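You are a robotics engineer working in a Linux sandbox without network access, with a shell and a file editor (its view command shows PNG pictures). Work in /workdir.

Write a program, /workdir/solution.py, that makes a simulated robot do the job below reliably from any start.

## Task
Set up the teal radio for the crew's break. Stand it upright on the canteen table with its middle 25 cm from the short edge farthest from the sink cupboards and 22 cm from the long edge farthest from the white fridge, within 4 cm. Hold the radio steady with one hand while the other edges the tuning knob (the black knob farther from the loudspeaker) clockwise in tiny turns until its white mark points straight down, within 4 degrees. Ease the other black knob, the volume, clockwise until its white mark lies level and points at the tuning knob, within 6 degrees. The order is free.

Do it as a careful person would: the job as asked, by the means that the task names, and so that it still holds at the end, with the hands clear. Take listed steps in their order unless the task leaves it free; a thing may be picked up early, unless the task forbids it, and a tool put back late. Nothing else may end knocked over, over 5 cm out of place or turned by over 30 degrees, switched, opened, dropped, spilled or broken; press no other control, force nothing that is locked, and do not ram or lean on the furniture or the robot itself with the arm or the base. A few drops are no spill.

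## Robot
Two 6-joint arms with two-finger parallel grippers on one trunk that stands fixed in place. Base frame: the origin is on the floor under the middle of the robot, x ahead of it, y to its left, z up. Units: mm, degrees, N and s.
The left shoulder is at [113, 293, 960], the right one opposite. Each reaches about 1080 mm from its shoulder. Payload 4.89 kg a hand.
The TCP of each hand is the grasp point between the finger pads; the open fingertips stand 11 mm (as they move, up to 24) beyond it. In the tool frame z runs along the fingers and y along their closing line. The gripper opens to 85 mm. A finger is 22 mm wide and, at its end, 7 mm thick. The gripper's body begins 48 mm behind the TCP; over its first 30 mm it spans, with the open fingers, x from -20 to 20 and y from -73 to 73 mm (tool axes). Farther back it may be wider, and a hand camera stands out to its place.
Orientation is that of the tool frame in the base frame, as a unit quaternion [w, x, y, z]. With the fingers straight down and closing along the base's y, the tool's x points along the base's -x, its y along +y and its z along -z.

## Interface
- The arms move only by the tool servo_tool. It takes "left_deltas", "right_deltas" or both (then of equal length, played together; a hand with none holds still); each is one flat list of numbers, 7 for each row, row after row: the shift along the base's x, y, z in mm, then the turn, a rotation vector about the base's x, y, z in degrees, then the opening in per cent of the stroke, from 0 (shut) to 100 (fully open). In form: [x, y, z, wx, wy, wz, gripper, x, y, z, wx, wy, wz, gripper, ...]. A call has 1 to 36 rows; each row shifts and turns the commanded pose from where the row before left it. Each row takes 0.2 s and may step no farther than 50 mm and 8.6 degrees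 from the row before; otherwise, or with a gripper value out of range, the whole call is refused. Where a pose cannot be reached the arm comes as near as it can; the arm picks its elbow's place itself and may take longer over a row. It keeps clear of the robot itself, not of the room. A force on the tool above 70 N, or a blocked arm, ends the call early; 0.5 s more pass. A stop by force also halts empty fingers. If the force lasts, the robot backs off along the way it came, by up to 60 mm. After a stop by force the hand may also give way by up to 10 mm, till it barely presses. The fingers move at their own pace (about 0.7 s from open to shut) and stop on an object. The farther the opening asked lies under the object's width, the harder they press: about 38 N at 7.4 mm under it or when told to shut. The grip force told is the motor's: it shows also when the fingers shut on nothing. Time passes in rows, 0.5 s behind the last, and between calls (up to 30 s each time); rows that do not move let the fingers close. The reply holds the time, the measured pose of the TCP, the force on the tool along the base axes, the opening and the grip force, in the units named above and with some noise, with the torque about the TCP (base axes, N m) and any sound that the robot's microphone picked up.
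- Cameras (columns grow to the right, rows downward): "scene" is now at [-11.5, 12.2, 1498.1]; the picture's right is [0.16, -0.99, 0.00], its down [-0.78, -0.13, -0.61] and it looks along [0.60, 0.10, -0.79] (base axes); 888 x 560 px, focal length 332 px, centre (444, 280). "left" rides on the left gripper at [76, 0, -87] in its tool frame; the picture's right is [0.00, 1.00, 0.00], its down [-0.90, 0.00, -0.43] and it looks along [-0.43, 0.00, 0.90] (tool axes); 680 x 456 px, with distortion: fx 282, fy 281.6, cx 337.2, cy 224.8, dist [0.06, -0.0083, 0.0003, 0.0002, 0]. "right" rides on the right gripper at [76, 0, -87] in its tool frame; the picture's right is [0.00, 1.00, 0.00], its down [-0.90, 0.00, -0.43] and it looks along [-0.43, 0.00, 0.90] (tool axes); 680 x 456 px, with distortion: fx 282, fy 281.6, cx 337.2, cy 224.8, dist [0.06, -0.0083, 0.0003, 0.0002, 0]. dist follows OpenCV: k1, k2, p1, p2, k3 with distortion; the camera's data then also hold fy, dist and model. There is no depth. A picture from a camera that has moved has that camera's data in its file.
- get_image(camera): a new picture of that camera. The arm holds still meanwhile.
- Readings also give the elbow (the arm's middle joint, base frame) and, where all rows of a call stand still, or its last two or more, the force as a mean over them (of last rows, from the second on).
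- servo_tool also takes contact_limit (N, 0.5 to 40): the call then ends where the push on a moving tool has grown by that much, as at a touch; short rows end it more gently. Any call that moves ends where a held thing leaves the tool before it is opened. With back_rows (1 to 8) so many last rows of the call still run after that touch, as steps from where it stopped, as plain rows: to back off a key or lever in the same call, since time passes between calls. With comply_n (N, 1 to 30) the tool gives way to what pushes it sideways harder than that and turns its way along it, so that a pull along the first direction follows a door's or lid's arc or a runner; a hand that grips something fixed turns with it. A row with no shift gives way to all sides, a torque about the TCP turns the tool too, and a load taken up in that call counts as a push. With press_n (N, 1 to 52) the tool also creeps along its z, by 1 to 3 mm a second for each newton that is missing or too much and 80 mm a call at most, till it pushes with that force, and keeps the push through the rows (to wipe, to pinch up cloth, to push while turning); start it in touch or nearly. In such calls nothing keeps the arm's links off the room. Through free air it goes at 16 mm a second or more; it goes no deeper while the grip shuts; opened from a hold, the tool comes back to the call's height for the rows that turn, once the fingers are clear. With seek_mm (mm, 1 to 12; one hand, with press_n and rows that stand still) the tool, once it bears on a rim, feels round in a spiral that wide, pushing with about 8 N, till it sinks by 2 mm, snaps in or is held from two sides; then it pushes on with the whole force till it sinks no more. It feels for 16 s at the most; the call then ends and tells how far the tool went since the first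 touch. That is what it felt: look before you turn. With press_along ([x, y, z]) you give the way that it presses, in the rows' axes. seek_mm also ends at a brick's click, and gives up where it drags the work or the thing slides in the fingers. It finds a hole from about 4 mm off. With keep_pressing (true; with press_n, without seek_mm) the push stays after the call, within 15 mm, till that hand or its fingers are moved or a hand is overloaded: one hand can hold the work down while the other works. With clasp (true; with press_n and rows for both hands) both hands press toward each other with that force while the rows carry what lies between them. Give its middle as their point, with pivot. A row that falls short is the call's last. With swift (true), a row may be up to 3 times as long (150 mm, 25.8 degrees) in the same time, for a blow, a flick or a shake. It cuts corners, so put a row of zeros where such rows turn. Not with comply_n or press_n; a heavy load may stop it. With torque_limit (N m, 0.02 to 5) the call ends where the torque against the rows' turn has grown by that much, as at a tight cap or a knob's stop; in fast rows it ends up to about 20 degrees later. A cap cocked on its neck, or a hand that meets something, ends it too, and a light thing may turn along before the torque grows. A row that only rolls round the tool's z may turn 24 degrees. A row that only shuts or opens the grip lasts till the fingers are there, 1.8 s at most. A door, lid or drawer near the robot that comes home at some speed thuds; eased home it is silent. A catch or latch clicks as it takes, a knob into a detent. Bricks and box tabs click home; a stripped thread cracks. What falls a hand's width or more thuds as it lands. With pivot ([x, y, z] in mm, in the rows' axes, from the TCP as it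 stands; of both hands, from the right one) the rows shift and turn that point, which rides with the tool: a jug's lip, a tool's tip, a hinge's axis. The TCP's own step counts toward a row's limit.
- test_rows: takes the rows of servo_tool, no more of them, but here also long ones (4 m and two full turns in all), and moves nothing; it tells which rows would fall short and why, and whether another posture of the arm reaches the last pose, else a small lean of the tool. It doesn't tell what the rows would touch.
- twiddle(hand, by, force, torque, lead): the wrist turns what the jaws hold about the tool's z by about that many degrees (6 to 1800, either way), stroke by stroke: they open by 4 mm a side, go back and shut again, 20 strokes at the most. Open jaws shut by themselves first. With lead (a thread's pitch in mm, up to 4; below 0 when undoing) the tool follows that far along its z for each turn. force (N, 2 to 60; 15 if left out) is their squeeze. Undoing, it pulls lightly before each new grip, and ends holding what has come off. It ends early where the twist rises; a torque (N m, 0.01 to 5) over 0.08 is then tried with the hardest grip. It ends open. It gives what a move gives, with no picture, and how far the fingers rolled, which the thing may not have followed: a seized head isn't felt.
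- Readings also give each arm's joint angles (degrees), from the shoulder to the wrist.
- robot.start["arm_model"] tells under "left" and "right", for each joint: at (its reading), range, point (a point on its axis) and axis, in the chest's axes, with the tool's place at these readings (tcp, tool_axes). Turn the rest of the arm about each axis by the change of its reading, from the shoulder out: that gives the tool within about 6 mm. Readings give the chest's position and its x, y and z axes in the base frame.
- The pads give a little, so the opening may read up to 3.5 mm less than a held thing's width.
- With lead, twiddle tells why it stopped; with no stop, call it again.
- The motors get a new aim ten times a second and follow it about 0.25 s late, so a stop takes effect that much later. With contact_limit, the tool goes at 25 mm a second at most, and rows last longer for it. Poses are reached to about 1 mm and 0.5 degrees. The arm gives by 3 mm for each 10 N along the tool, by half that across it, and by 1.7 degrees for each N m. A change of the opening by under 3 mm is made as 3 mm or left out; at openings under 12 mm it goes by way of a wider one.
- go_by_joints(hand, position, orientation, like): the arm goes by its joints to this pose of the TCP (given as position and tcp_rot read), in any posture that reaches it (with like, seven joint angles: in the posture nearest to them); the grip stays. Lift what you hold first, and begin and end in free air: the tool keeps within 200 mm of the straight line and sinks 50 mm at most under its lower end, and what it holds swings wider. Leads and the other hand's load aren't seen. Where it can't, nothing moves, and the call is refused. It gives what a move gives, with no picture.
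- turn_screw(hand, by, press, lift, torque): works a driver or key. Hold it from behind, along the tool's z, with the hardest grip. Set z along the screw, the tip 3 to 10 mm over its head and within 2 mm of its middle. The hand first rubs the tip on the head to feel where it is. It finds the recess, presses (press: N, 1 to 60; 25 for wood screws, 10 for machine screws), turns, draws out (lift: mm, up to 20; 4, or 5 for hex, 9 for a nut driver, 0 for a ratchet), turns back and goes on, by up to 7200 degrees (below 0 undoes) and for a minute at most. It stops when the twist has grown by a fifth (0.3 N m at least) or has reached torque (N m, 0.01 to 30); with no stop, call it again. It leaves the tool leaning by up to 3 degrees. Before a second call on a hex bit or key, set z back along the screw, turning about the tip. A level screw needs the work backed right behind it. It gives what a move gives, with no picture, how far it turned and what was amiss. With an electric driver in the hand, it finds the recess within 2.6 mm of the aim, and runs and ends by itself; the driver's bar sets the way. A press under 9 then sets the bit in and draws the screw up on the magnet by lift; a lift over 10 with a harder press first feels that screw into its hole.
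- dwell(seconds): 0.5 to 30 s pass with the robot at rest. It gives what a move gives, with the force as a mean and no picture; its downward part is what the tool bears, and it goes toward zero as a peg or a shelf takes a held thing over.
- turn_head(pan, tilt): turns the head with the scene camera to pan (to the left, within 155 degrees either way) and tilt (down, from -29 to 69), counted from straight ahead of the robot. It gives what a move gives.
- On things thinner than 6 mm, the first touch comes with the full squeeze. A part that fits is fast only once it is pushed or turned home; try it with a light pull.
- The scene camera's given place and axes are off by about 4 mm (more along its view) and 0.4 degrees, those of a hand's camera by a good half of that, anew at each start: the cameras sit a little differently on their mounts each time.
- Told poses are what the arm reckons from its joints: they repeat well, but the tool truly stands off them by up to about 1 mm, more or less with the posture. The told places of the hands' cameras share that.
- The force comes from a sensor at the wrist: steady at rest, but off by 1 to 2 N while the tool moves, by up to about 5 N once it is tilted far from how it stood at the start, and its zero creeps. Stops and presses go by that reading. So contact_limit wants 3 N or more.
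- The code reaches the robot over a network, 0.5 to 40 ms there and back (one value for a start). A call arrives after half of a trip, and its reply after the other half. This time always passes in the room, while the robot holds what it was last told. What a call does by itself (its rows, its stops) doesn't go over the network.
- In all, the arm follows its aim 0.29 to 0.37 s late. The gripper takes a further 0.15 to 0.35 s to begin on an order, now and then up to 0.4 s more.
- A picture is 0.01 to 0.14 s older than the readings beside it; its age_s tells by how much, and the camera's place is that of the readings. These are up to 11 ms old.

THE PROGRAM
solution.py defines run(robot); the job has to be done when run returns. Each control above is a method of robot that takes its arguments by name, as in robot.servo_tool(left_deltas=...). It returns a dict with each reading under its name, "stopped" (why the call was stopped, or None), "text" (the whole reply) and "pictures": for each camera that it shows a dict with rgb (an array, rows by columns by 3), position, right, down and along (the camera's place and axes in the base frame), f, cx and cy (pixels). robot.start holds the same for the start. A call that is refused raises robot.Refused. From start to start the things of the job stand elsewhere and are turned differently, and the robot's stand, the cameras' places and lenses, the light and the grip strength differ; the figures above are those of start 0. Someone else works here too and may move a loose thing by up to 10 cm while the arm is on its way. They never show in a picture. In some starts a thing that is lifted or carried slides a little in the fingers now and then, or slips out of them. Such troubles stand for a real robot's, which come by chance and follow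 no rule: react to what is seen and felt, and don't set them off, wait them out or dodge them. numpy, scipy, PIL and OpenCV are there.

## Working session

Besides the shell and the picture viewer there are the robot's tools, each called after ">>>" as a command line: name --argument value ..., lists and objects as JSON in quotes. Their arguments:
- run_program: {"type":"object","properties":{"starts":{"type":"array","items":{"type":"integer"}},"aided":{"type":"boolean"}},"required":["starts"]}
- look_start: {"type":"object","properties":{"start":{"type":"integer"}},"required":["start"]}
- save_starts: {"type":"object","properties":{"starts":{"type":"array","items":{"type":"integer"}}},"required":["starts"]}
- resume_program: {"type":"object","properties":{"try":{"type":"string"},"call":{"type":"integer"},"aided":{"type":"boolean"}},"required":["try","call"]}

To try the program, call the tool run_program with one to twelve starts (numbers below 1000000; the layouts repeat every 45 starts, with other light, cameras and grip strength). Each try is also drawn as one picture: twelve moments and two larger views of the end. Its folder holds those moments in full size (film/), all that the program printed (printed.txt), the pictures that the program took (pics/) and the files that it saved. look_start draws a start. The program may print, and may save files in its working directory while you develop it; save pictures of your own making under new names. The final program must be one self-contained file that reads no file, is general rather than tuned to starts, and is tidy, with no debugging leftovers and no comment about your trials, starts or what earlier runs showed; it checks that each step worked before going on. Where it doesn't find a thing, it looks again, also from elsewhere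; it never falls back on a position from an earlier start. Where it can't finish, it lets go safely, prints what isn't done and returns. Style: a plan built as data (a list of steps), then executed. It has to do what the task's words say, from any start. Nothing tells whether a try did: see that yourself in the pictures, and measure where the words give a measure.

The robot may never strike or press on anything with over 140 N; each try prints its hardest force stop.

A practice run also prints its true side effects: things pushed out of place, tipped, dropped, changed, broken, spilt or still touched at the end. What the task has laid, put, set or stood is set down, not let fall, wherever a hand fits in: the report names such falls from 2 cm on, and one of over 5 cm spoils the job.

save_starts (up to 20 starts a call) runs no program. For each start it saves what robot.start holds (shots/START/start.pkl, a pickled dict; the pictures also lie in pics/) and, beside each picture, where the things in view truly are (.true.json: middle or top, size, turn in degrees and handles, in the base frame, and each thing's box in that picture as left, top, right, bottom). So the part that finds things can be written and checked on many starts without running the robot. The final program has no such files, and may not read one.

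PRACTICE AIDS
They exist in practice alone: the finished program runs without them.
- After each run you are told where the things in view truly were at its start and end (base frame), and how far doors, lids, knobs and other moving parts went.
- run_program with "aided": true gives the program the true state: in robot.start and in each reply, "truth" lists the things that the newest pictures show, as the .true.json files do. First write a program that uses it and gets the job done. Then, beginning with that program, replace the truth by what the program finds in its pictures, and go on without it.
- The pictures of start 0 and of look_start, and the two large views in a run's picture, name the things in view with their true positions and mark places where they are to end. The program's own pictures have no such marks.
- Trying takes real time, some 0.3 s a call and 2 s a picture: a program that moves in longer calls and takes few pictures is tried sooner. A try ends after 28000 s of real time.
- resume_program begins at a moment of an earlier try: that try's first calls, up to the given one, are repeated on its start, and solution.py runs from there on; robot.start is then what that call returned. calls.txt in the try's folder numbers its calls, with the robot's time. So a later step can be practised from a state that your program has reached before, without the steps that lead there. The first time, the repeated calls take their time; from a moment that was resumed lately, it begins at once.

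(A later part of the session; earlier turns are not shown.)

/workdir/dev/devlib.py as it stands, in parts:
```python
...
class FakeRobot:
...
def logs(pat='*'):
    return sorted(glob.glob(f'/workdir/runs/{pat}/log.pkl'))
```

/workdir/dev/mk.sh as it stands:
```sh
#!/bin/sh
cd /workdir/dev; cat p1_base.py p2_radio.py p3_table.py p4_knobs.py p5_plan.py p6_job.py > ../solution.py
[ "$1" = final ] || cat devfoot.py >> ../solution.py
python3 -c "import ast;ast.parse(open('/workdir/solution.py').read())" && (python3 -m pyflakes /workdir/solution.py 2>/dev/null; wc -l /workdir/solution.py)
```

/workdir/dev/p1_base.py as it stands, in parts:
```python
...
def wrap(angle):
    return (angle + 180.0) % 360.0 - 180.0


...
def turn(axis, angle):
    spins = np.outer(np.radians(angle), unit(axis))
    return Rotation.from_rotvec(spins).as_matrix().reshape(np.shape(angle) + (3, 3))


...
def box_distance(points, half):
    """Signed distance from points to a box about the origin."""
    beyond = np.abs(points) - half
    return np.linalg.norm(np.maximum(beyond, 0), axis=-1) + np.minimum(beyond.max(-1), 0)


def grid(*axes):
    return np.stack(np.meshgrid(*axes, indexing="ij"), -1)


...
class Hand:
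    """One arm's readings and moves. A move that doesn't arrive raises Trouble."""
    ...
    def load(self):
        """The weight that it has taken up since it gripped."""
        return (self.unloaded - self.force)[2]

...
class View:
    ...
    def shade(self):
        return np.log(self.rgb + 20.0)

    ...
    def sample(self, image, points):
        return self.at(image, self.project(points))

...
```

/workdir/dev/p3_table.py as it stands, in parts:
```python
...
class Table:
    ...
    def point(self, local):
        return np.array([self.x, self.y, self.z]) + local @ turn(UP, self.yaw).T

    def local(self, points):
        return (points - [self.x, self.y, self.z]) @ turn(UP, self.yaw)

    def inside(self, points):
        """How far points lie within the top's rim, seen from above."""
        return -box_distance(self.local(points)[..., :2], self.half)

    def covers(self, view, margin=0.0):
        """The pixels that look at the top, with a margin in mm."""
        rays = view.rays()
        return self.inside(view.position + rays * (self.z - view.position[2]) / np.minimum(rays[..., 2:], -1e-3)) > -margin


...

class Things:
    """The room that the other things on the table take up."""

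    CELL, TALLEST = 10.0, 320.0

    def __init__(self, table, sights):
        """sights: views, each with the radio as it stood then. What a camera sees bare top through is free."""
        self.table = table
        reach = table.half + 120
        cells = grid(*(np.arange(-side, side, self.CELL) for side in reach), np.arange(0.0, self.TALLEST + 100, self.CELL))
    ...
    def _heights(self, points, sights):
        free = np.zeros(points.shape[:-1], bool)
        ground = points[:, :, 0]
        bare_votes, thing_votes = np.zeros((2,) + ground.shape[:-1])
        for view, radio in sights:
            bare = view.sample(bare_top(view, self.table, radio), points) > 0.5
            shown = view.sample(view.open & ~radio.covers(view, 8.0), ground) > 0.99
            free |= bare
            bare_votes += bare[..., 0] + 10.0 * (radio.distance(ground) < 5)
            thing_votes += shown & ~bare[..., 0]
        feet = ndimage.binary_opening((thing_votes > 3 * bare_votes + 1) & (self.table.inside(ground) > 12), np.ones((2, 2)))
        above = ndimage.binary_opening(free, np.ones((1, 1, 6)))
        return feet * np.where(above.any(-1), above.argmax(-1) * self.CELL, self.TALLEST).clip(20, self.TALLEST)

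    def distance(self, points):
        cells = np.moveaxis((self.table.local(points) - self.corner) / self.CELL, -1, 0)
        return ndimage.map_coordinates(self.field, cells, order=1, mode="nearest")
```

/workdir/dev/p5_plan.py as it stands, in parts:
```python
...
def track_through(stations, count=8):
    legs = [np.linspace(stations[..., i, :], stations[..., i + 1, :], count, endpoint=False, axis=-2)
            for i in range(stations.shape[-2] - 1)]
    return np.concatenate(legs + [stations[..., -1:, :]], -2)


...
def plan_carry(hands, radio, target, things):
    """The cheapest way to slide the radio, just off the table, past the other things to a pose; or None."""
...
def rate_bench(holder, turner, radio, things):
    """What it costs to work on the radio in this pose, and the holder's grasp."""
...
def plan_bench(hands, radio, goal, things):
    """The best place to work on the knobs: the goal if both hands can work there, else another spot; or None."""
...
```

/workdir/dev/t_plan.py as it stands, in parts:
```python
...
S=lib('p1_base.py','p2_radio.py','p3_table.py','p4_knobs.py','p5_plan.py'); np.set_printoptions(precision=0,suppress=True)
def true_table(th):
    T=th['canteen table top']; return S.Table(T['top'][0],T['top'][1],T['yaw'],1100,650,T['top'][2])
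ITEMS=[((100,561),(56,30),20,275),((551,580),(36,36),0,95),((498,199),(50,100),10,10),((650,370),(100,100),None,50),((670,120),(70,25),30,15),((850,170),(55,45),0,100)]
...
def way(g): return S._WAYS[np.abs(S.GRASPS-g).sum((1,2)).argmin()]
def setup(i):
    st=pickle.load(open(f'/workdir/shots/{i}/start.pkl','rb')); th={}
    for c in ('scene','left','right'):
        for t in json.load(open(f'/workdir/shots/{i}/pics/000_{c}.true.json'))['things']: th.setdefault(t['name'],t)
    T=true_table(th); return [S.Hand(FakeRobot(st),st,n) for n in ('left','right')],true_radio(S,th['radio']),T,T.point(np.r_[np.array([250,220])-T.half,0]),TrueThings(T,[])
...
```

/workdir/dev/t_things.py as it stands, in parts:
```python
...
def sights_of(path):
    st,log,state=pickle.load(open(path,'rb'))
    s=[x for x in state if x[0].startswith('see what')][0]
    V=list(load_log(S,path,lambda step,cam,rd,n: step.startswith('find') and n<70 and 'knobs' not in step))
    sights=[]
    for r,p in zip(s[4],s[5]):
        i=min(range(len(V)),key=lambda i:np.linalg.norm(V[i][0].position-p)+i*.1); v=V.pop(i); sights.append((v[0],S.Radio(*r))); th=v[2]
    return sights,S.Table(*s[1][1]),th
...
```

View /tmp/a.png

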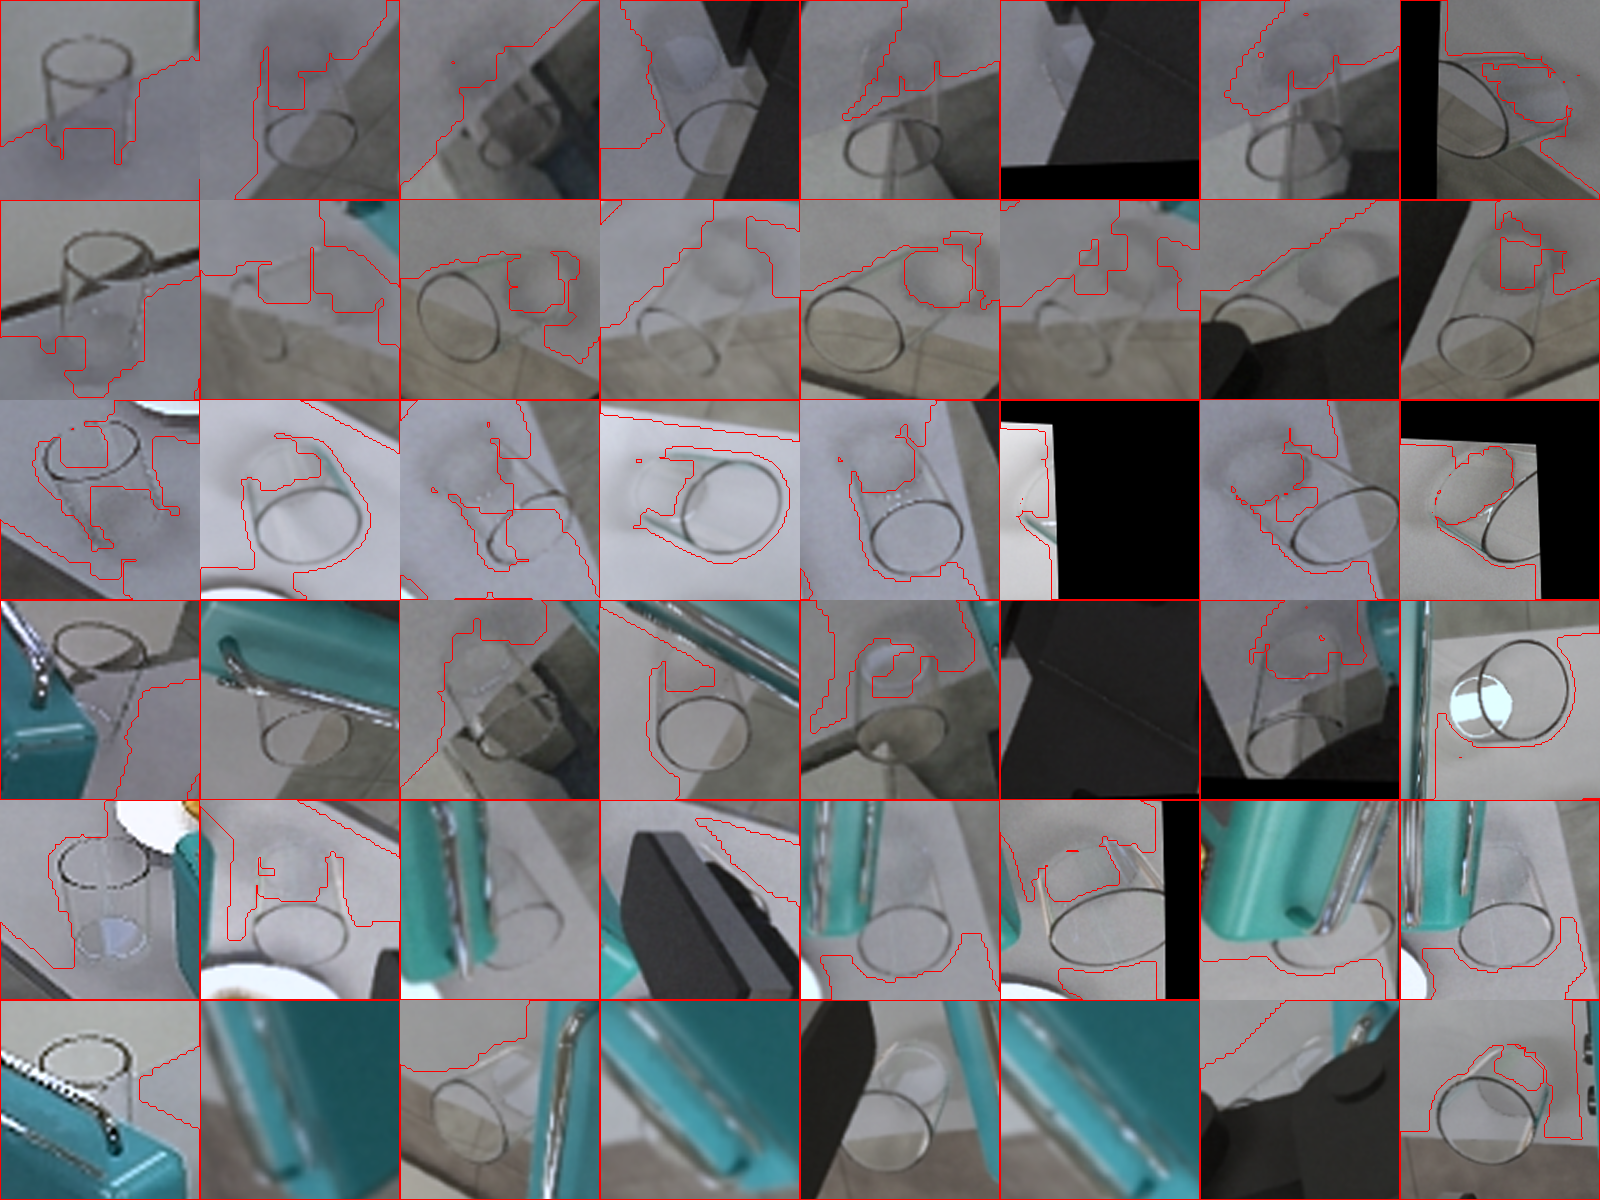

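```bash
cd /workdir/dev && python3 - <<'E'
s=open('p3_table.py').read()
s=s.replace('''class Things:
''','''def glass_rims(table, sights, cell=4.0):
    """Clear glasses show little but their rims, as thin, dark, level rings. Returns rows of (middle, radius)."""
    points = table.point(grid(*(np.arange(-half, half, cell) for half in table.half), np.arange(70.0, 140.0, 6.0)))
    votes = 0.0
    for view, radio in sights:
        dark = cv2.morphologyEx(cv2.GaussianBlur(view.shade().mean(-1), (0, 0), 0.7), cv2.MORPH_BLACKHAT, np.ones((7, 7)))
        shown = view.open & ~radio.covers(view, 3.0)
        votes += view.sample(np.dstack([np.clip(dark / 0.06 - 0.4, 0, 1) * shown, shown]), points)
    lines = votes[..., 0] / np.maximum(votes[..., 1], 3.0)
    away = cell * np.linalg.norm(grid(*[np.arange(-15, 16)] * 2), axis=-1)
    radii = np.arange(28.0, 45.0, 2.0)
    scores = []
    for radius in radii:
        ring, inner, outer = (np.abs(away - radius + step) < cell / 2 for step in (0, 12, -12))
        ring, inner, outer = (cv2.filter2D(lines, -1, band / band.sum()) for band in (ring, inner, outer))
        scores.append(ring - np.maximum(inner, outer))
    scores = np.stack(scores, -1)
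    glass_rims.scores = scores.max((2, 3))
    peaks = np.argwhere((scores > 0.3) & (scores == ndimage.maximum_filter(scores.max((2, 3)), 15)[..., None, None]))
    return [(points[tuple(peak[:3])], radii[peak[3]]) for peak in peaks]


class Things:
''')
open('p3_table.py','w').write(s)
E
cat > t_glass2.py <<'E'
from t_things import *
from scipy import ndimage
for path in logs(sys.argv[1] if sys.argv[1:] else '*'):
    sights,table,th=sights_of(path); T=true_table(th); t0=time.time()
    g=S.glass_rims(table,sights); sc=S.glass_rims.scores; pk=np.sort(sc[sc==ndimage.maximum_filter(sc,15)])[::-1][:4]
    print(path.split('/')[-2],[f'{p:.2f}' for p in pk],[(T.local(p)+[550,325,0],float(r)) for p,r in g],f'{time.time()-t0:.1f}s')
E
time python3 t_glass2.py
```

```text
010_start0 ['0.29', '0.20', '0.20', '0.19'] [] 0.8s
011_start103 ['0.35', '0.28', '0.28', '0.27'] [(array([563., 607.,  72.]), 40.0)] 0.8s
011_start105 ['0.52', '0.22', '0.21', '0.20'] [(array([554., 584.,  86.]), 40.0)] 0.8s
011_start109 ['0.32', '0.32', '0.25', '0.21'] [(array([565., 590.,  70.]), 40.0), (array([529., 566., 112.]), 36.0)] 0.9s
011_start111 ['0.63', '0.30', '0.24', '0.24'] [(array([543., 580.,  95.]), 38.0)] 0.9s
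011_start123 ['0.33', '0.25', '0.22', '0.20'] [(array([552., 580.,  87.]), 40.0)] 0.8s
011_start128 ['0.44', '0.26', '0.25', '0.24'] [(array([562., 583.,  84.]), 38.0)] 0.9s
011_start131 ['0.31', '0.30', '0.21', '0.20'] [(array([551., 581.,  92.]), 40.0)] 1.1s
011_start132 ['0.57', '0.23', '0.20', '0.20'] [(array([545., 581.,  94.]), 38.0)] 0.8s
011_start93 ['0.41', '0.23', '0.22', '0.22'] [(array([542., 574., 101.]), 38.0)] 0.9s
011_start96 ['0.28', '0.27', '0.24', '0.24'] [] 0.9s
real	0m37.150s
user	0m36.484s
sys	0m1.458s
```

```bash
cd /workdir/dev && cat > t_noglass.py <<'E'
import t_plan
from t_plan import *
ALL=list(ITEMS)
def gaps(r,T,stations):
    tr=S.track_through(stations,30); rims=r.RIM@np.swapaxes(S.turn(S.UP,tr[:,2]),-1,-2)+np.c_[tr[:,:2],np.zeros(len(tr))][:,None]
    uv=T.local(rims)[...,:2]+[550,325]
    g=np.linalg.norm(uv-[551,580],axis=-1).min(1)-40
    b=S.box_distance((uv-[100,561])@S.turn(S.UP,20.)[:2,:2],np.array([41,15])).min(1)-15
    return f'glass {g[0]:.0f}->{g.min():.0f} bottle {b[0]:.0f}->{b.min():.0f}'
for i in map(int,sys.argv[1:]) if sys.argv[1:] else range(45):
    t_plan.ITEMS[:]=[x for k,x in enumerate(ALL) if k!=1]
    H,r,T,g,things=setup(i); b=S.plan_bench(H,r,g,things); c=S.plan_carry(H,r,b.radio,things)
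    uv=lambda s:np.r_[T.local(np.r_[s[:2],0])[:2]+T.half,S.wrap(s[2]-T.yaw)]
    print(i,gaps(r,T,c.stations),way(c.grasp),*[uv(s) for s in c.stations])
E
time python3 t_noglass.py
```

```text
0 glass 281->275 bottle 141->141 [180.   0.   0.] [285. 311. 137.] [250. 250. 137.] [250. 250. -22.] [250. 220. -22.]
1 glass 282->282 bottle 117->117 [180.   0.   0.] [170. 333.  48.] [250. 220.  48.] [250. 220. -22.] [250. 220. -22.]
2 glass 207->207 bottle 187->187 [180.   0.   0.] [281. 314.  59.] [250. 220.  59.] [250. 220. -20.] [250. 220. -20.]
3 glass 100->94 bottle 35->35 [180. -18.   0.] [314. 539. -38.] [330. 530. -38.] [250. 220. -38.] [250. 220. -26.]
4 glass 102->102 bottle 105->66 [180.   0. -12.] [368. 518. 126.] [250. 330. 126.] [250. 330. -22.] [250. 220. -22.]
5 glass 161->161 bottle 101->70 [180.  18.   0.] [314. 521. -78.] [250. 220. -78.] [250. 220. -26.] [250. 220. -26.]
6 glass 40->40 bottle 208->109 [180.   0.   0.] [417. 468.  94.] [330. 450.  94.] [250. 220.  94.] [250. 220. -75.]
7 glass 332->297 bottle 191->191 [0. 0. 0.] [ 147.  279. -165.] [ 250.  220. -165.] [250. 220. -26.] [250. 220. -26.]
8 glass 185->185 bottle 59->59 [180.   0.   0.] [248. 471.  81.] [250. 220.  81.] [250. 220. -23.] [250. 220. -23.]
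9 glass 280->279 bottle 101->101 [0. 0. 0.] [ 150.  373. -146.] [ 250.  220. -146.] [250. 220. -22.] [250. 220. -22.]
10 glass 254->254 bottle 121->121 [180.   0.   0.] [305. 348. -42.] [250. 290. -42.] [250. 220. -42.] [250. 220. -27.]
11 glass 280->280 bottle 136->136 [180.   0.   0.] [221. 317. -14.] [250. 220. -14.] [250. 220. -25.] [250. 220. -25.]
12 glass 220->220 bottle 130->130 [180.   0.   0.] [214. 382.  34.] [250. 220.  34.] [250. 220. -22.] [250. 220. -22.]
13 glass 216->216 bottle 27->27 [180.   0.   0.] [192. 438.  -5.] [250. 220.  -5.] [250. 220. -21.] [250. 220. -21.]
14 glass 125->125 bottle 131->131 [  0. -18.   0.] [ 345.  388. -177.] [ 250.  330. -177.] [ 250.  220. -177.] [250. 220. -34.]
15 glass 270->270 bottle 123->123 [0. 0. 0.] [ 196.  317. -120.] [ 250.  220. -120.] [250. 220. -66.] [250. 220. -66.]
16 glass 175->175 bottle 43->43 [180. -18.   0.] [250. 430. -11.] [250. 220. -11.] [250. 220. -21.] [250. 220. -21.]
17 glass 128->124 bottle 52->52 [  0. -18.   0.] [ 290.  553. -122.] [ 250.  220. -122.] [250. 220. -25.] [250. 220. -25.]
18 glass 343->343 bottle 67->67 [180.   0.   0.] [190. 350. -52.] [250. 220. -52.] [250. 220. -23.] [250. 220. -23.]
19 glass 72->72 bottle 36->36 [  0. -18.   0.] [ 317.  521. -165.] [ 250.  250. -165.] [250. 250. -27.] [250. 220. -27.]
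20 glass 204->204 bottle 145->145 [180.   0.   0.] [244. 362.  51.] [250. 220.  51.] [250. 220. -19.] [250. 220. -19.]
21 glass 223->223 bottle 59->59 [  0. -18.   0.] [272. 400. 111.] [250. 250. 111.] [250. 250. 164.] [250. 220. 164.]
22 glass 295->292 bottle 126->126 [0. 0. 0.] [ 165.  317. -131.] [ 250.  220. -131.] [250. 220. -21.] [250. 220. -21.]
23 glass 230->230 bottle 151->151 [0. 0. 0.] [ 250.  314. -115.] [ 250.  314. -115.] [ 250.  220. -115.] [250. 220. -65.]
24 glass 244->244 bottle 134->134 [180.   0.   0.] [202. 356.   7.] [250. 220.   7.] [250. 220. -23.] [250. 220. -23.]
25 glass 325->281 bottle 93->84 [180.   0.   0.] [176. 327. 153.] [176. 327. 153.] [176. 327. -20.] [250. 220. -20.]
26 glass 136->136 bottle 85->85 [180.   0.   0.] [279. 436.  10.] [250. 250.  10.] [250. 250. -27.] [250. 220. -27.]
27 glass 295->290 bottle 144->144 [0. 0. 0.] [ 154.  334. -158.] [ 250.  220. -158.] [250. 220. -21.] [250. 220. -21.]
28 glass 81->81 bottle 124->124 [  0. -18.   0.] [ 338.  502. -116.] [ 250.  220. -116.] [250. 220. -27.] [250. 220. -27.]
29 glass 287->283 bottle 75->75 [0. 0. 0.] [ 148.  360. -128.] [ 250.  220. -128.] [250. 220. -23.] [250. 220. -23.]
30 glass 46->45 bottle 51->43 [ 0.  0. 12.] [336. 610.   5.] [330. 490.   5.] [330. 490. -62.] [250. 220. -62.]
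31 glass 229->229 bottle 123->123 [180.   0.   0.] [264. 347. -13.] [250. 250. -13.] [250. 220. -13.] [250. 220. -23.]
32 glass 373->367 bottle 81->81 [180.   0.   0.] [153. 324. -42.] [250. 220. -42.] [250. 220. -23.] [250. 220. -23.]
33 glass 57->57 bottle 185->152 [180.  18.  12.] [402. 532. -99.] [250. 220. -99.] [250. 220. -28.] [250. 220. -28.]
34 glass 303->303 bottle 82->82 [0. 0. 0.] [223. 349. -39.] [250. 220. -39.] [250. 220. -79.] [250. 220. -79.]
35 glass 81->81 bottle 75->75 [180. -18.   0.] [316. 490.  23.] [250. 250.  23.] [250. 220.  23.] [250. 220. -23.]
36 glass 259->259 bottle 161->161 [0. 0. 0.] [242. 304. 178.] [250. 220. 178.] [250. 220. -26.] [250. 220. -26.]
37 glass 203->195 bottle 47->47 [180. -18.   0.] [256. 535. 101.] [290. 370. 101.] [250. 220. 101.] [250. 220. -24.]
38 glass 257->257 bottle 293->210 [0. 0. 0.] [ 363.  195. -100.] [ 250.  220. -100.] [250. 220. -80.] [250. 220. -80.]
39 glass 238->238 bottle 147->147 [0. 0. 0.] [258. 322. 176.] [250. 220. 176.] [250. 220. -29.] [250. 220. -29.]
40 glass 200->200 bottle 86->86 [0. 0. 0.] [ 225.  401. -168.] [ 250.  220. -168.] [250. 220. -24.] [250. 220. -24.]
41 glass 237->237 bottle 91->91 [180.   0.   0.] [290. 375. 132.] [250. 290. 132.] [250. 290. -35.] [250. 220. -35.]
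42 glass 37->37 bottle 53->42 [180. -18.   0.] [343. 571. -20.] [330. 530. -20.] [330. 530. -79.] [340. 500. -79.]
43 glass 269->269 bottle 132->132 [180.   0.   0.] [204. 309.  61.] [250. 220.  61.] [250. 220. -23.] [250. 220. -23.]
44 glass 150->150 bottle 27->27 [0. 0. 0.] [258. 451. 177.] [250. 220. 177.] [250. 220. -78.] [250. 220. -78.]
real	0m32.613s
user	0m32.045s
sys	0m0.556s
```

```bash
cd /workdir/dev && python3 - <<'E'
s=open('p3_table.py').read()
a=s.index('def glass_rims'); b=s.index('class Things:')
s=s[:a]+s[b:]
s=s.replace('''            bare_votes += bare[..., 0] + 10.0 * (radio.distance(ground) < 5)
            thing_votes += shown & ~bare[..., 0]
        feet = ndimage.binary_opening((thing_votes > 3 * bare_votes + 1) & (self.table.inside(ground) > 12), np.ones((2, 2)))
''','''            bare_votes += bare[..., 0] + 10.0 * (radio.distance(ground) < 12)
            thing_votes += shown & ~bare[..., 0] & (radio.distance(ground) > 35)      # nearer, it may be its shadow
        on_top = self.table.inside(ground) > 12
        feet = ndimage.binary_opening((thing_votes > 3 * bare_votes + 1) & on_top, np.ones((2, 2)))
        feet = ndimage.binary_dilation(feet, iterations=6, mask=(bare_votes == 0) & on_top)     # and what is hidden of them
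''')
open('p3_table.py','w').write(s)
E
./mk.sh; python3 t_things.py '011_start1[02]*'
```

```text
1542 /workdir/solution.py
```

View /tmp/a.png

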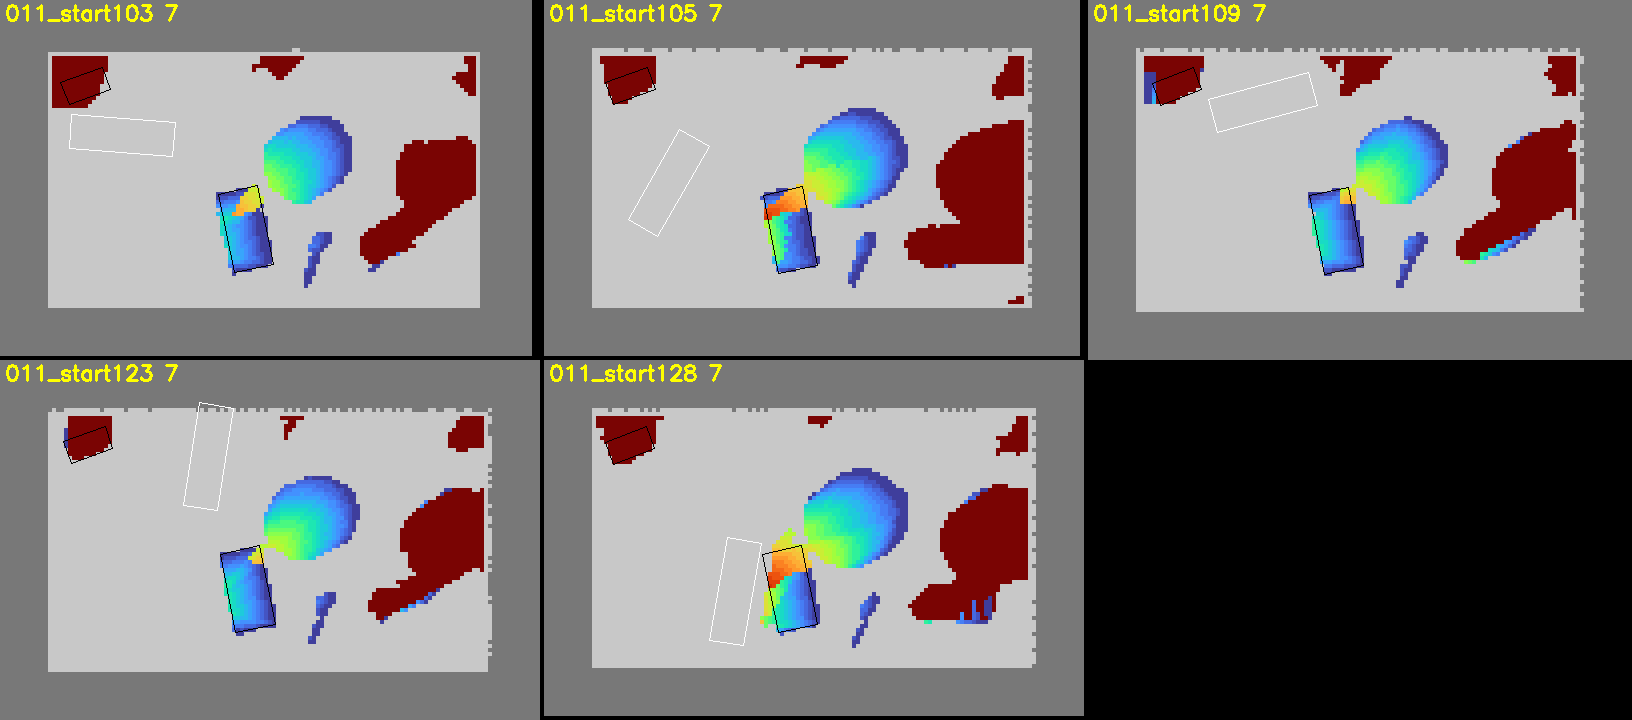

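```bash
cd /workdir/dev && cat > t_plan2.py <<'E'
from t_things import *
for path in logs(sys.argv[1] if sys.argv[1:] else '*'):
    sights,table,th=sights_of(path); T=true_table(th); st=pickle.load(open(path,'rb'))[0]
    H=[S.Hand(FakeRobot(st),st,n) for n in ('left','right')]; r=sights[0][1]; g=T.point(np.r_[np.array([250,220])-T.half,0]); things=S.Things(table,sights)
    t0=time.time(); b=S.plan_bench(H,r,g,things); dt=time.time()-t0; i=path.split('/')[-2]
    uv=lambda s:np.r_[T.local(np.r_[s[:2],0])[:2]+T.half,S.wrap(s[2]-T.yaw)]
    if not b: print(i,'NONE',dt); continue
    c=S.plan_carry(H,r,b.radio,things); bc,gr=S.rate_bench(b.holder,b.turner,b.radio,things)
    print(i,f'{bc:.1f} hold {b.holder.name}',way(gr),f'carry {c.cost:.1f} {c.hand.name}',way(c.grasp),*[uv(s) for s in c.stations],f'{dt:.1f}s')
E
python3 t_plan2.py
```

```text
010_start0 0.0 hold left [180.   0.   0.] carry 0.3 left [180.   0.   0.] [284. 310. 137.] [237. 237. 137.] [237. 237. -22.] [250. 220. -22.] 0.2s
011_start103 0.0 hold left [180.   0.   0.] carry 0.4 left [180.   0.   0.] [192. 437.  -5.] [238. 239.  -5.] [238. 239. -21.] [250. 220. -21.] 0.4s
011_start105 0.2 hold right [ 0. 18.  0.] carry 0.2 right [0. 0. 0.] [ 197.  318. -120.] [ 250.  220. -120.] [250. 220. -66.] [250. 220. -66.] 0.1s
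011_start109 0.0 hold left [180.   0.   0.] carry 0.6 left [  0. -18.   0.] [ 320.  524. -165.] [ 222.  281. -165.] [222. 281. -27.] [250. 220. -27.] 1.1s
011_start111 0.5 hold right [  0. -18.   0.] carry 0.4 right [  0. -18.   0.] [269. 399. 111.] [250. 220. 111.] [250. 220. 164.] [250. 220. 164.] 0.2s
011_start123 0.0 hold left [180.   0.   0.] carry 0.9 left [180.  18.  12.] [399. 533. -98.] [250. 220. -98.] [250. 220. -28.] [250. 220. -28.] 1.6s
011_start128 0.2 hold right [0. 0. 0.] carry 0.4 right [  0. -18.   0.] [365. 193. -99.] [250. 220. -99.] [250. 220. -80.] [250. 220. -80.] 0.4s
011_start131 0.0 hold left [180.   0.   0.] carry 0.4 left [180.   0.   0.] [288. 375. 131.] [253. 359. 131.] [253. 359. -35.] [250. 220. -35.] 0.2s
011_start132 1.0 hold left [180. -18.   0.] carry 0.4 left [180. -18.   0.] [343. 569. -20.] [331. 528. -20.] [331. 528. -79.] [341. 498. -79.] 1.3s
011_start93 0.0 hold left [180.   0.   0.] carry 0.6 left [180. -18.   0.] [313. 537. -38.] [234. 237. -38.] [250. 220. -38.] [250. 220. -26.] 1.0s
011_start96 0.2 hold right [0. 0. 0.] carry 0.5 right [180.   0.   0.] [420. 470.  94.] [337. 481.  94.] [250. 220.  94.] [250. 220. -75.] 0.2s
```

>>> run_program --starts '[96,132,120,123,134,128]' --aided true

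```text
start 96: the program ran to its end; ended at 323 s after 181 calls; force stops 0; side effects: none; picture: runs/012_start96/film.png
truly, at the start (base frame, mm): radio middle [822.0, -561.0, 823.0], turned 6.0 degrees; canteen table top top [684.0, -699.0, 727.0], turned -88.0 degrees; dish cloth middle [556.0, -652.0, 728.0], its own corners [[447.0, -629.0, 727.0], [448.0, -630.0, 729.0], [641.0, -584.0, 728.0], [641.0, -582.0, 727.0]], 52% lying open; spray bottle trigger middle [887.0, -206.0, 952.0], turned to -0.0 degrees (shut 0.0, open 20.0); teaspoon middle [484.0, -827.0, 734.0], turned -18.0 degrees; spray bottle middle [901.0, -240.0, 862.0], turned -68.0 degrees
truly, at the end (base frame, mm): radio middle [567.0, -408.0, 823.0], turned -164.0 degrees; canteen table top top [684.0, -699.0, 727.0], turned -88.0 degrees; radio tuning knob middle [458.0, -386.0, 782.0], turned to 180.1 degrees (shut 0.0, open 270.0); radio volume knob middle [503.0, -373.0, 782.0], turned to 90.0 degrees (shut 0.0, open 270.0)
truly, parts that move: spray bottle trigger turns from 0 (shut) to 20 (open) degrees: -0 at the start, -0 to -0 on the way, -0 at the end; radio tuning knob turns from 0 (shut) to 270 (open) degrees: 140 at the start, 140 to 180.4 on the way, 180.1 at the end; radio volume knob turns from 0 (shut) to 270 (open) degrees: 40 at the start, 40 to 90.3 on the way, 90 at the end
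Done: the radio stands at its place with both knobs set.

start 132: the program ran to its end; ended at 342 s after 187 calls; force stops 0; side effects: none; picture: runs/012_start132/film.png
truly, at the start (base frame, mm): radio middle [854.0, 63.0, 824.0], turned 26.0 degrees; canteen table top top [1175.0, 41.0, 728.0], turned 46.0 degrees; radio volume knob middle [923.0, 40.0, 784.0], turned to 40.0 degrees (shut 0.0, open 270.0); spray bottle trigger middle [678.0, -152.0, 953.0], turned to -0.0 degrees (shut 0.0, open 20.0); spray bottle middle [693.0, -118.0, 863.0], turned 66.0 degrees
truly, at the end (base frame, mm): radio middle [1041.0, -246.0, 824.0], turned -15.0 degrees; canteen table top top [1175.0, 41.0, 728.0], turned 46.0 degrees; radio tuning knob middle [1123.0, -321.0, 784.0], turned to 180.0 degrees (shut 0.0, open 270.0); radio volume knob middle [1078.0, -309.0, 784.0], turned to 90.0 degrees (shut 0.0, open 270.0); spray bottle trigger middle [678.0, -152.0, 953.0], turned to -0.0 degrees (shut 0.0, open 20.0)
truly, parts that move: radio volume knob turns from 0 (shut) to 270 (open) degrees: 40 at the start, 39.1 to 90.4 on the way, 90 at the end; spray bottle trigger turns from 0 (shut) to 20 (open) degrees: -0 at the start, -0 to -0 on the way, -0 at the end; radio tuning knob turns from 0 (shut) to 270 (open) degrees: 140 at the start, 140 to 180.3 on the way, 180 at the end
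Done: the radio stands at its place with both knobs set.

start 120: the program ran to its end; ended at 300 s after 175 calls; force stops 0; side effects: none; picture: runs/012_start120/film.png
truly, at the start (base frame, mm): radio middle [881.0, -605.0, 830.0], turned -92.0 degrees; canteen table top top [573.0, -783.0, 734.0], turned -97.0 degrees; radio tuning knob middle [826.0, -702.0, 790.0], turned to 140.0 degrees (shut 0.0, open 270.0); radio volume knob middle [828.0, -655.0, 790.0], turned to 40.0 degrees (shut 0.0, open 270.0); dish cloth middle [454.0, -717.0, 735.0], its own corners [[350.0, -676.0, 735.0], [351.0, -677.0, 736.0], [549.0, -664.0, 736.0], [549.0, -661.0, 735.0]], 52% lying open; spray bottle trigger middle [852.0, -329.0, 960.0], turned to -0.0 degrees (shut 0.0, open 20.0); bread roll middle [602.0, -883.0, 759.0]; teaspoon middle [355.0, -878.0, 741.0], turned -27.0 degrees
truly, at the end (base frame, mm): radio middle [506.0, -478.0, 830.0], turned -174.0 degrees; canteen table top top [573.0, -783.0, 734.0], turned -97.0 degrees; radio tuning knob middle [402.0, -437.0, 790.0], turned to 180.1 degrees (shut 0.0, open 270.0); radio volume knob middle [448.0, -432.0, 790.0], turned to 90.0 degrees (shut 0.0, open 270.0); spray bottle trigger middle [852.0, -329.0, 960.0], turned to -0.0 degrees (shut 0.0, open 20.0)
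truly, parts that move: radio tuning knob turns from 0 (shut) to 270 (open) degrees: 140 at the start, 140 to 180.3 on the way, 180.1 at the end; radio volume knob turns from 0 (shut) to 270 (open) degrees: 40 at the start, 40 to 90.4 on the way, 90 at the end; spray bottle trigger turns from 0 (shut) to 20 (open) degrees: -0 at the start, -0 to -0 on the way, -0 at the end
Done: the radio stands at its place with both knobs set.

start 123: the program ran to its end; ended at 296 s after 174 calls; force stops 0; side effects: none; picture: runs/012_start123/film.png
truly, at the start (base frame, mm): radio middle [969.0, 283.0, 833.0], turned -138.0 degrees; canteen table top top [954.0, 29.0, 737.0], turned -39.0 degrees; radio tuning knob middle [861.0, 255.0, 793.0], turned to 140.0 degrees (shut 0.0, open 270.0); radio volume knob middle [896.0, 286.0, 793.0], turned to 40.0 degrees (shut 0.0, open 270.0); spray bottle trigger middle [717.0, 506.0, 962.0], turned to -0.0 degrees (shut 0.0, open 20.0); spray bottle middle [752.0, 494.0, 872.0], turned -19.0 degrees; dish cloth middle [835.0, -36.0, 738.0], its own corners [[746.0, -103.0, 737.0], [747.0, -103.0, 739.0], [840.0, 72.0, 738.0], [838.0, 73.0, 737.0]], 52% lying open
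truly, at the end (base frame, mm): radio middle [653.0, 133.0, 833.0], turned -67.0 degrees; canteen table top top [954.0, 29.0, 737.0], turned -39.0 degrees; radio tuning knob middle [645.0, 22.0, 793.0], turned to 180.1 degrees (shut 0.0, open 270.0); radio volume knob middle [627.0, 65.0, 793.0], turned to 90.0 degrees (shut 0.0, open 270.0); spray bottle trigger middle [717.0, 506.0, 962.0], turned to -0.0 degrees (shut 0.0, open 20.0)
truly, parts that move: radio tuning knob turns from 0 (shut) to 270 (open) degrees: 140 at the start, 140 to 180.4 on the way, 180.1 at the end; radio volume knob turns from 0 (shut) to 270 (open) degrees: 40 at the start, 40 to 93.2 on the way, 90 at the end; spray bottle trigger turns from 0 (shut) to 20 (open) degrees: -0 at the start, -0 to -0 on the way, -0 at the end
Done: the radio stands at its place with both knobs set.

start 134: the program ran to its end; ended at 338 s after 189 calls; force stops 0; side effects: none; picture: runs/012_start134/film.png
truly, at the start (base frame, mm): radio middle [697.0, -435.0, 827.0], turned 86.0 degrees; canteen table top top [566.0, -725.0, 731.0], turned -91.0 degrees; radio tuning knob middle [756.0, -341.0, 787.0], turned to 140.0 degrees (shut 0.0, open 270.0); spray bottle trigger middle [801.0, -246.0, 956.0], turned to -0.0 degrees (shut 0.0, open 20.0); dish cloth middle [442.0, -670.0, 732.0], its own corners [[334.0, -640.0, 732.0], [335.0, -641.0, 733.0], [531.0, -608.0, 733.0], [531.0, -606.0, 732.0]], 52% lying open; spray bottle middle [812.0, -281.0, 866.0], turned -71.0 degrees; teaspoon middle [359.0, -840.0, 738.0], turned -21.0 degrees
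truly, at the end (base frame, mm): radio middle [469.0, -424.0, 827.0], turned -169.0 degrees; canteen table top top [566.0, -725.0, 731.0], turned -91.0 degrees; radio tuning knob middle [362.0, -392.0, 787.0], turned to 180.1 degrees (shut 0.0, open 270.0); radio volume knob middle [408.0, -383.0, 787.0], turned to 90.0 degrees (shut 0.0, open 270.0); spray bottle trigger middle [801.0, -246.0, 956.0], turned to -0.0 degrees (shut 0.0, open 20.0)
truly, parts that move: radio tuning knob turns from 0 (shut) to 270 (open) degrees: 140 at the start, 140 to 180.4 on the way, 180.1 at the end; spray bottle trigger turns from 0 (shut) to 20 (open) degrees: -0 at the start, -0 to -0 on the way, -0 at the end; radio volume knob turns from 0 (shut) to 270 (open) degrees: 40 at the start, 40 to 90.3 on the way, 90 at the end
Done: the radio stands at its place with both knobs set.

start 128: the program ran to its end; ended at 264 s after 155 calls; force stops 0; side effects: none; picture: runs/012_start128/film.png
truly, at the start (base frame, mm): radio middle [479.0, -515.0, 832.0], turned 173.0 degrees; radio tuning knob middle [387.0, -451.0, 792.0], turned to 140.0 degrees (shut 0.0, open 270.0); radio volume knob middle [434.0, -457.0, 792.0], turned to 40.0 degrees (shut 0.0, open 270.0); dish cloth middle [492.0, -650.0, 737.0], its own corners [[382.0, -628.0, 737.0], [383.0, -629.0, 738.0], [576.0, -581.0, 738.0], [575.0, -579.0, 737.0]], 52% lying open; spray bottle trigger middle [817.0, -200.0, 961.0], turned to -0.0 degrees (shut 0.0, open 20.0); spray bottle middle [831.0, -234.0, 871.0], turned -67.0 degrees
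truly, at the end (base frame, mm): radio middle [497.0, -404.0, 832.0], turned -167.0 degrees; canteen table top top [619.0, -695.0, 736.0], turned -87.0 degrees; radio tuning knob middle [389.0, -376.0, 792.0], turned to 180.1 degrees (shut 0.0, open 270.0); radio volume knob middle [435.0, -365.0, 792.0], turned to 90.0 degrees (shut 0.0, open 270.0); spray bottle trigger middle [817.0, -200.0, 961.0], turned to -0.0 degrees (shut 0.0, open 20.0)
truly, parts that move: radio tuning knob turns from 0 (shut) to 270 (open) degrees: 140 at the start, 140 to 180.4 on the way, 180.1 at the end; radio volume knob turns from 0 (shut) to 270 (open) degrees: 40 at the start, 40 to 90.3 on the way, 90 at the end; spray bottle trigger turns from 0 (shut) to 20 (open) degrees: -0 at the start, -0 to -0 on the way, -0 at the end
Done: the radio stands at its place with both knobs set.
```

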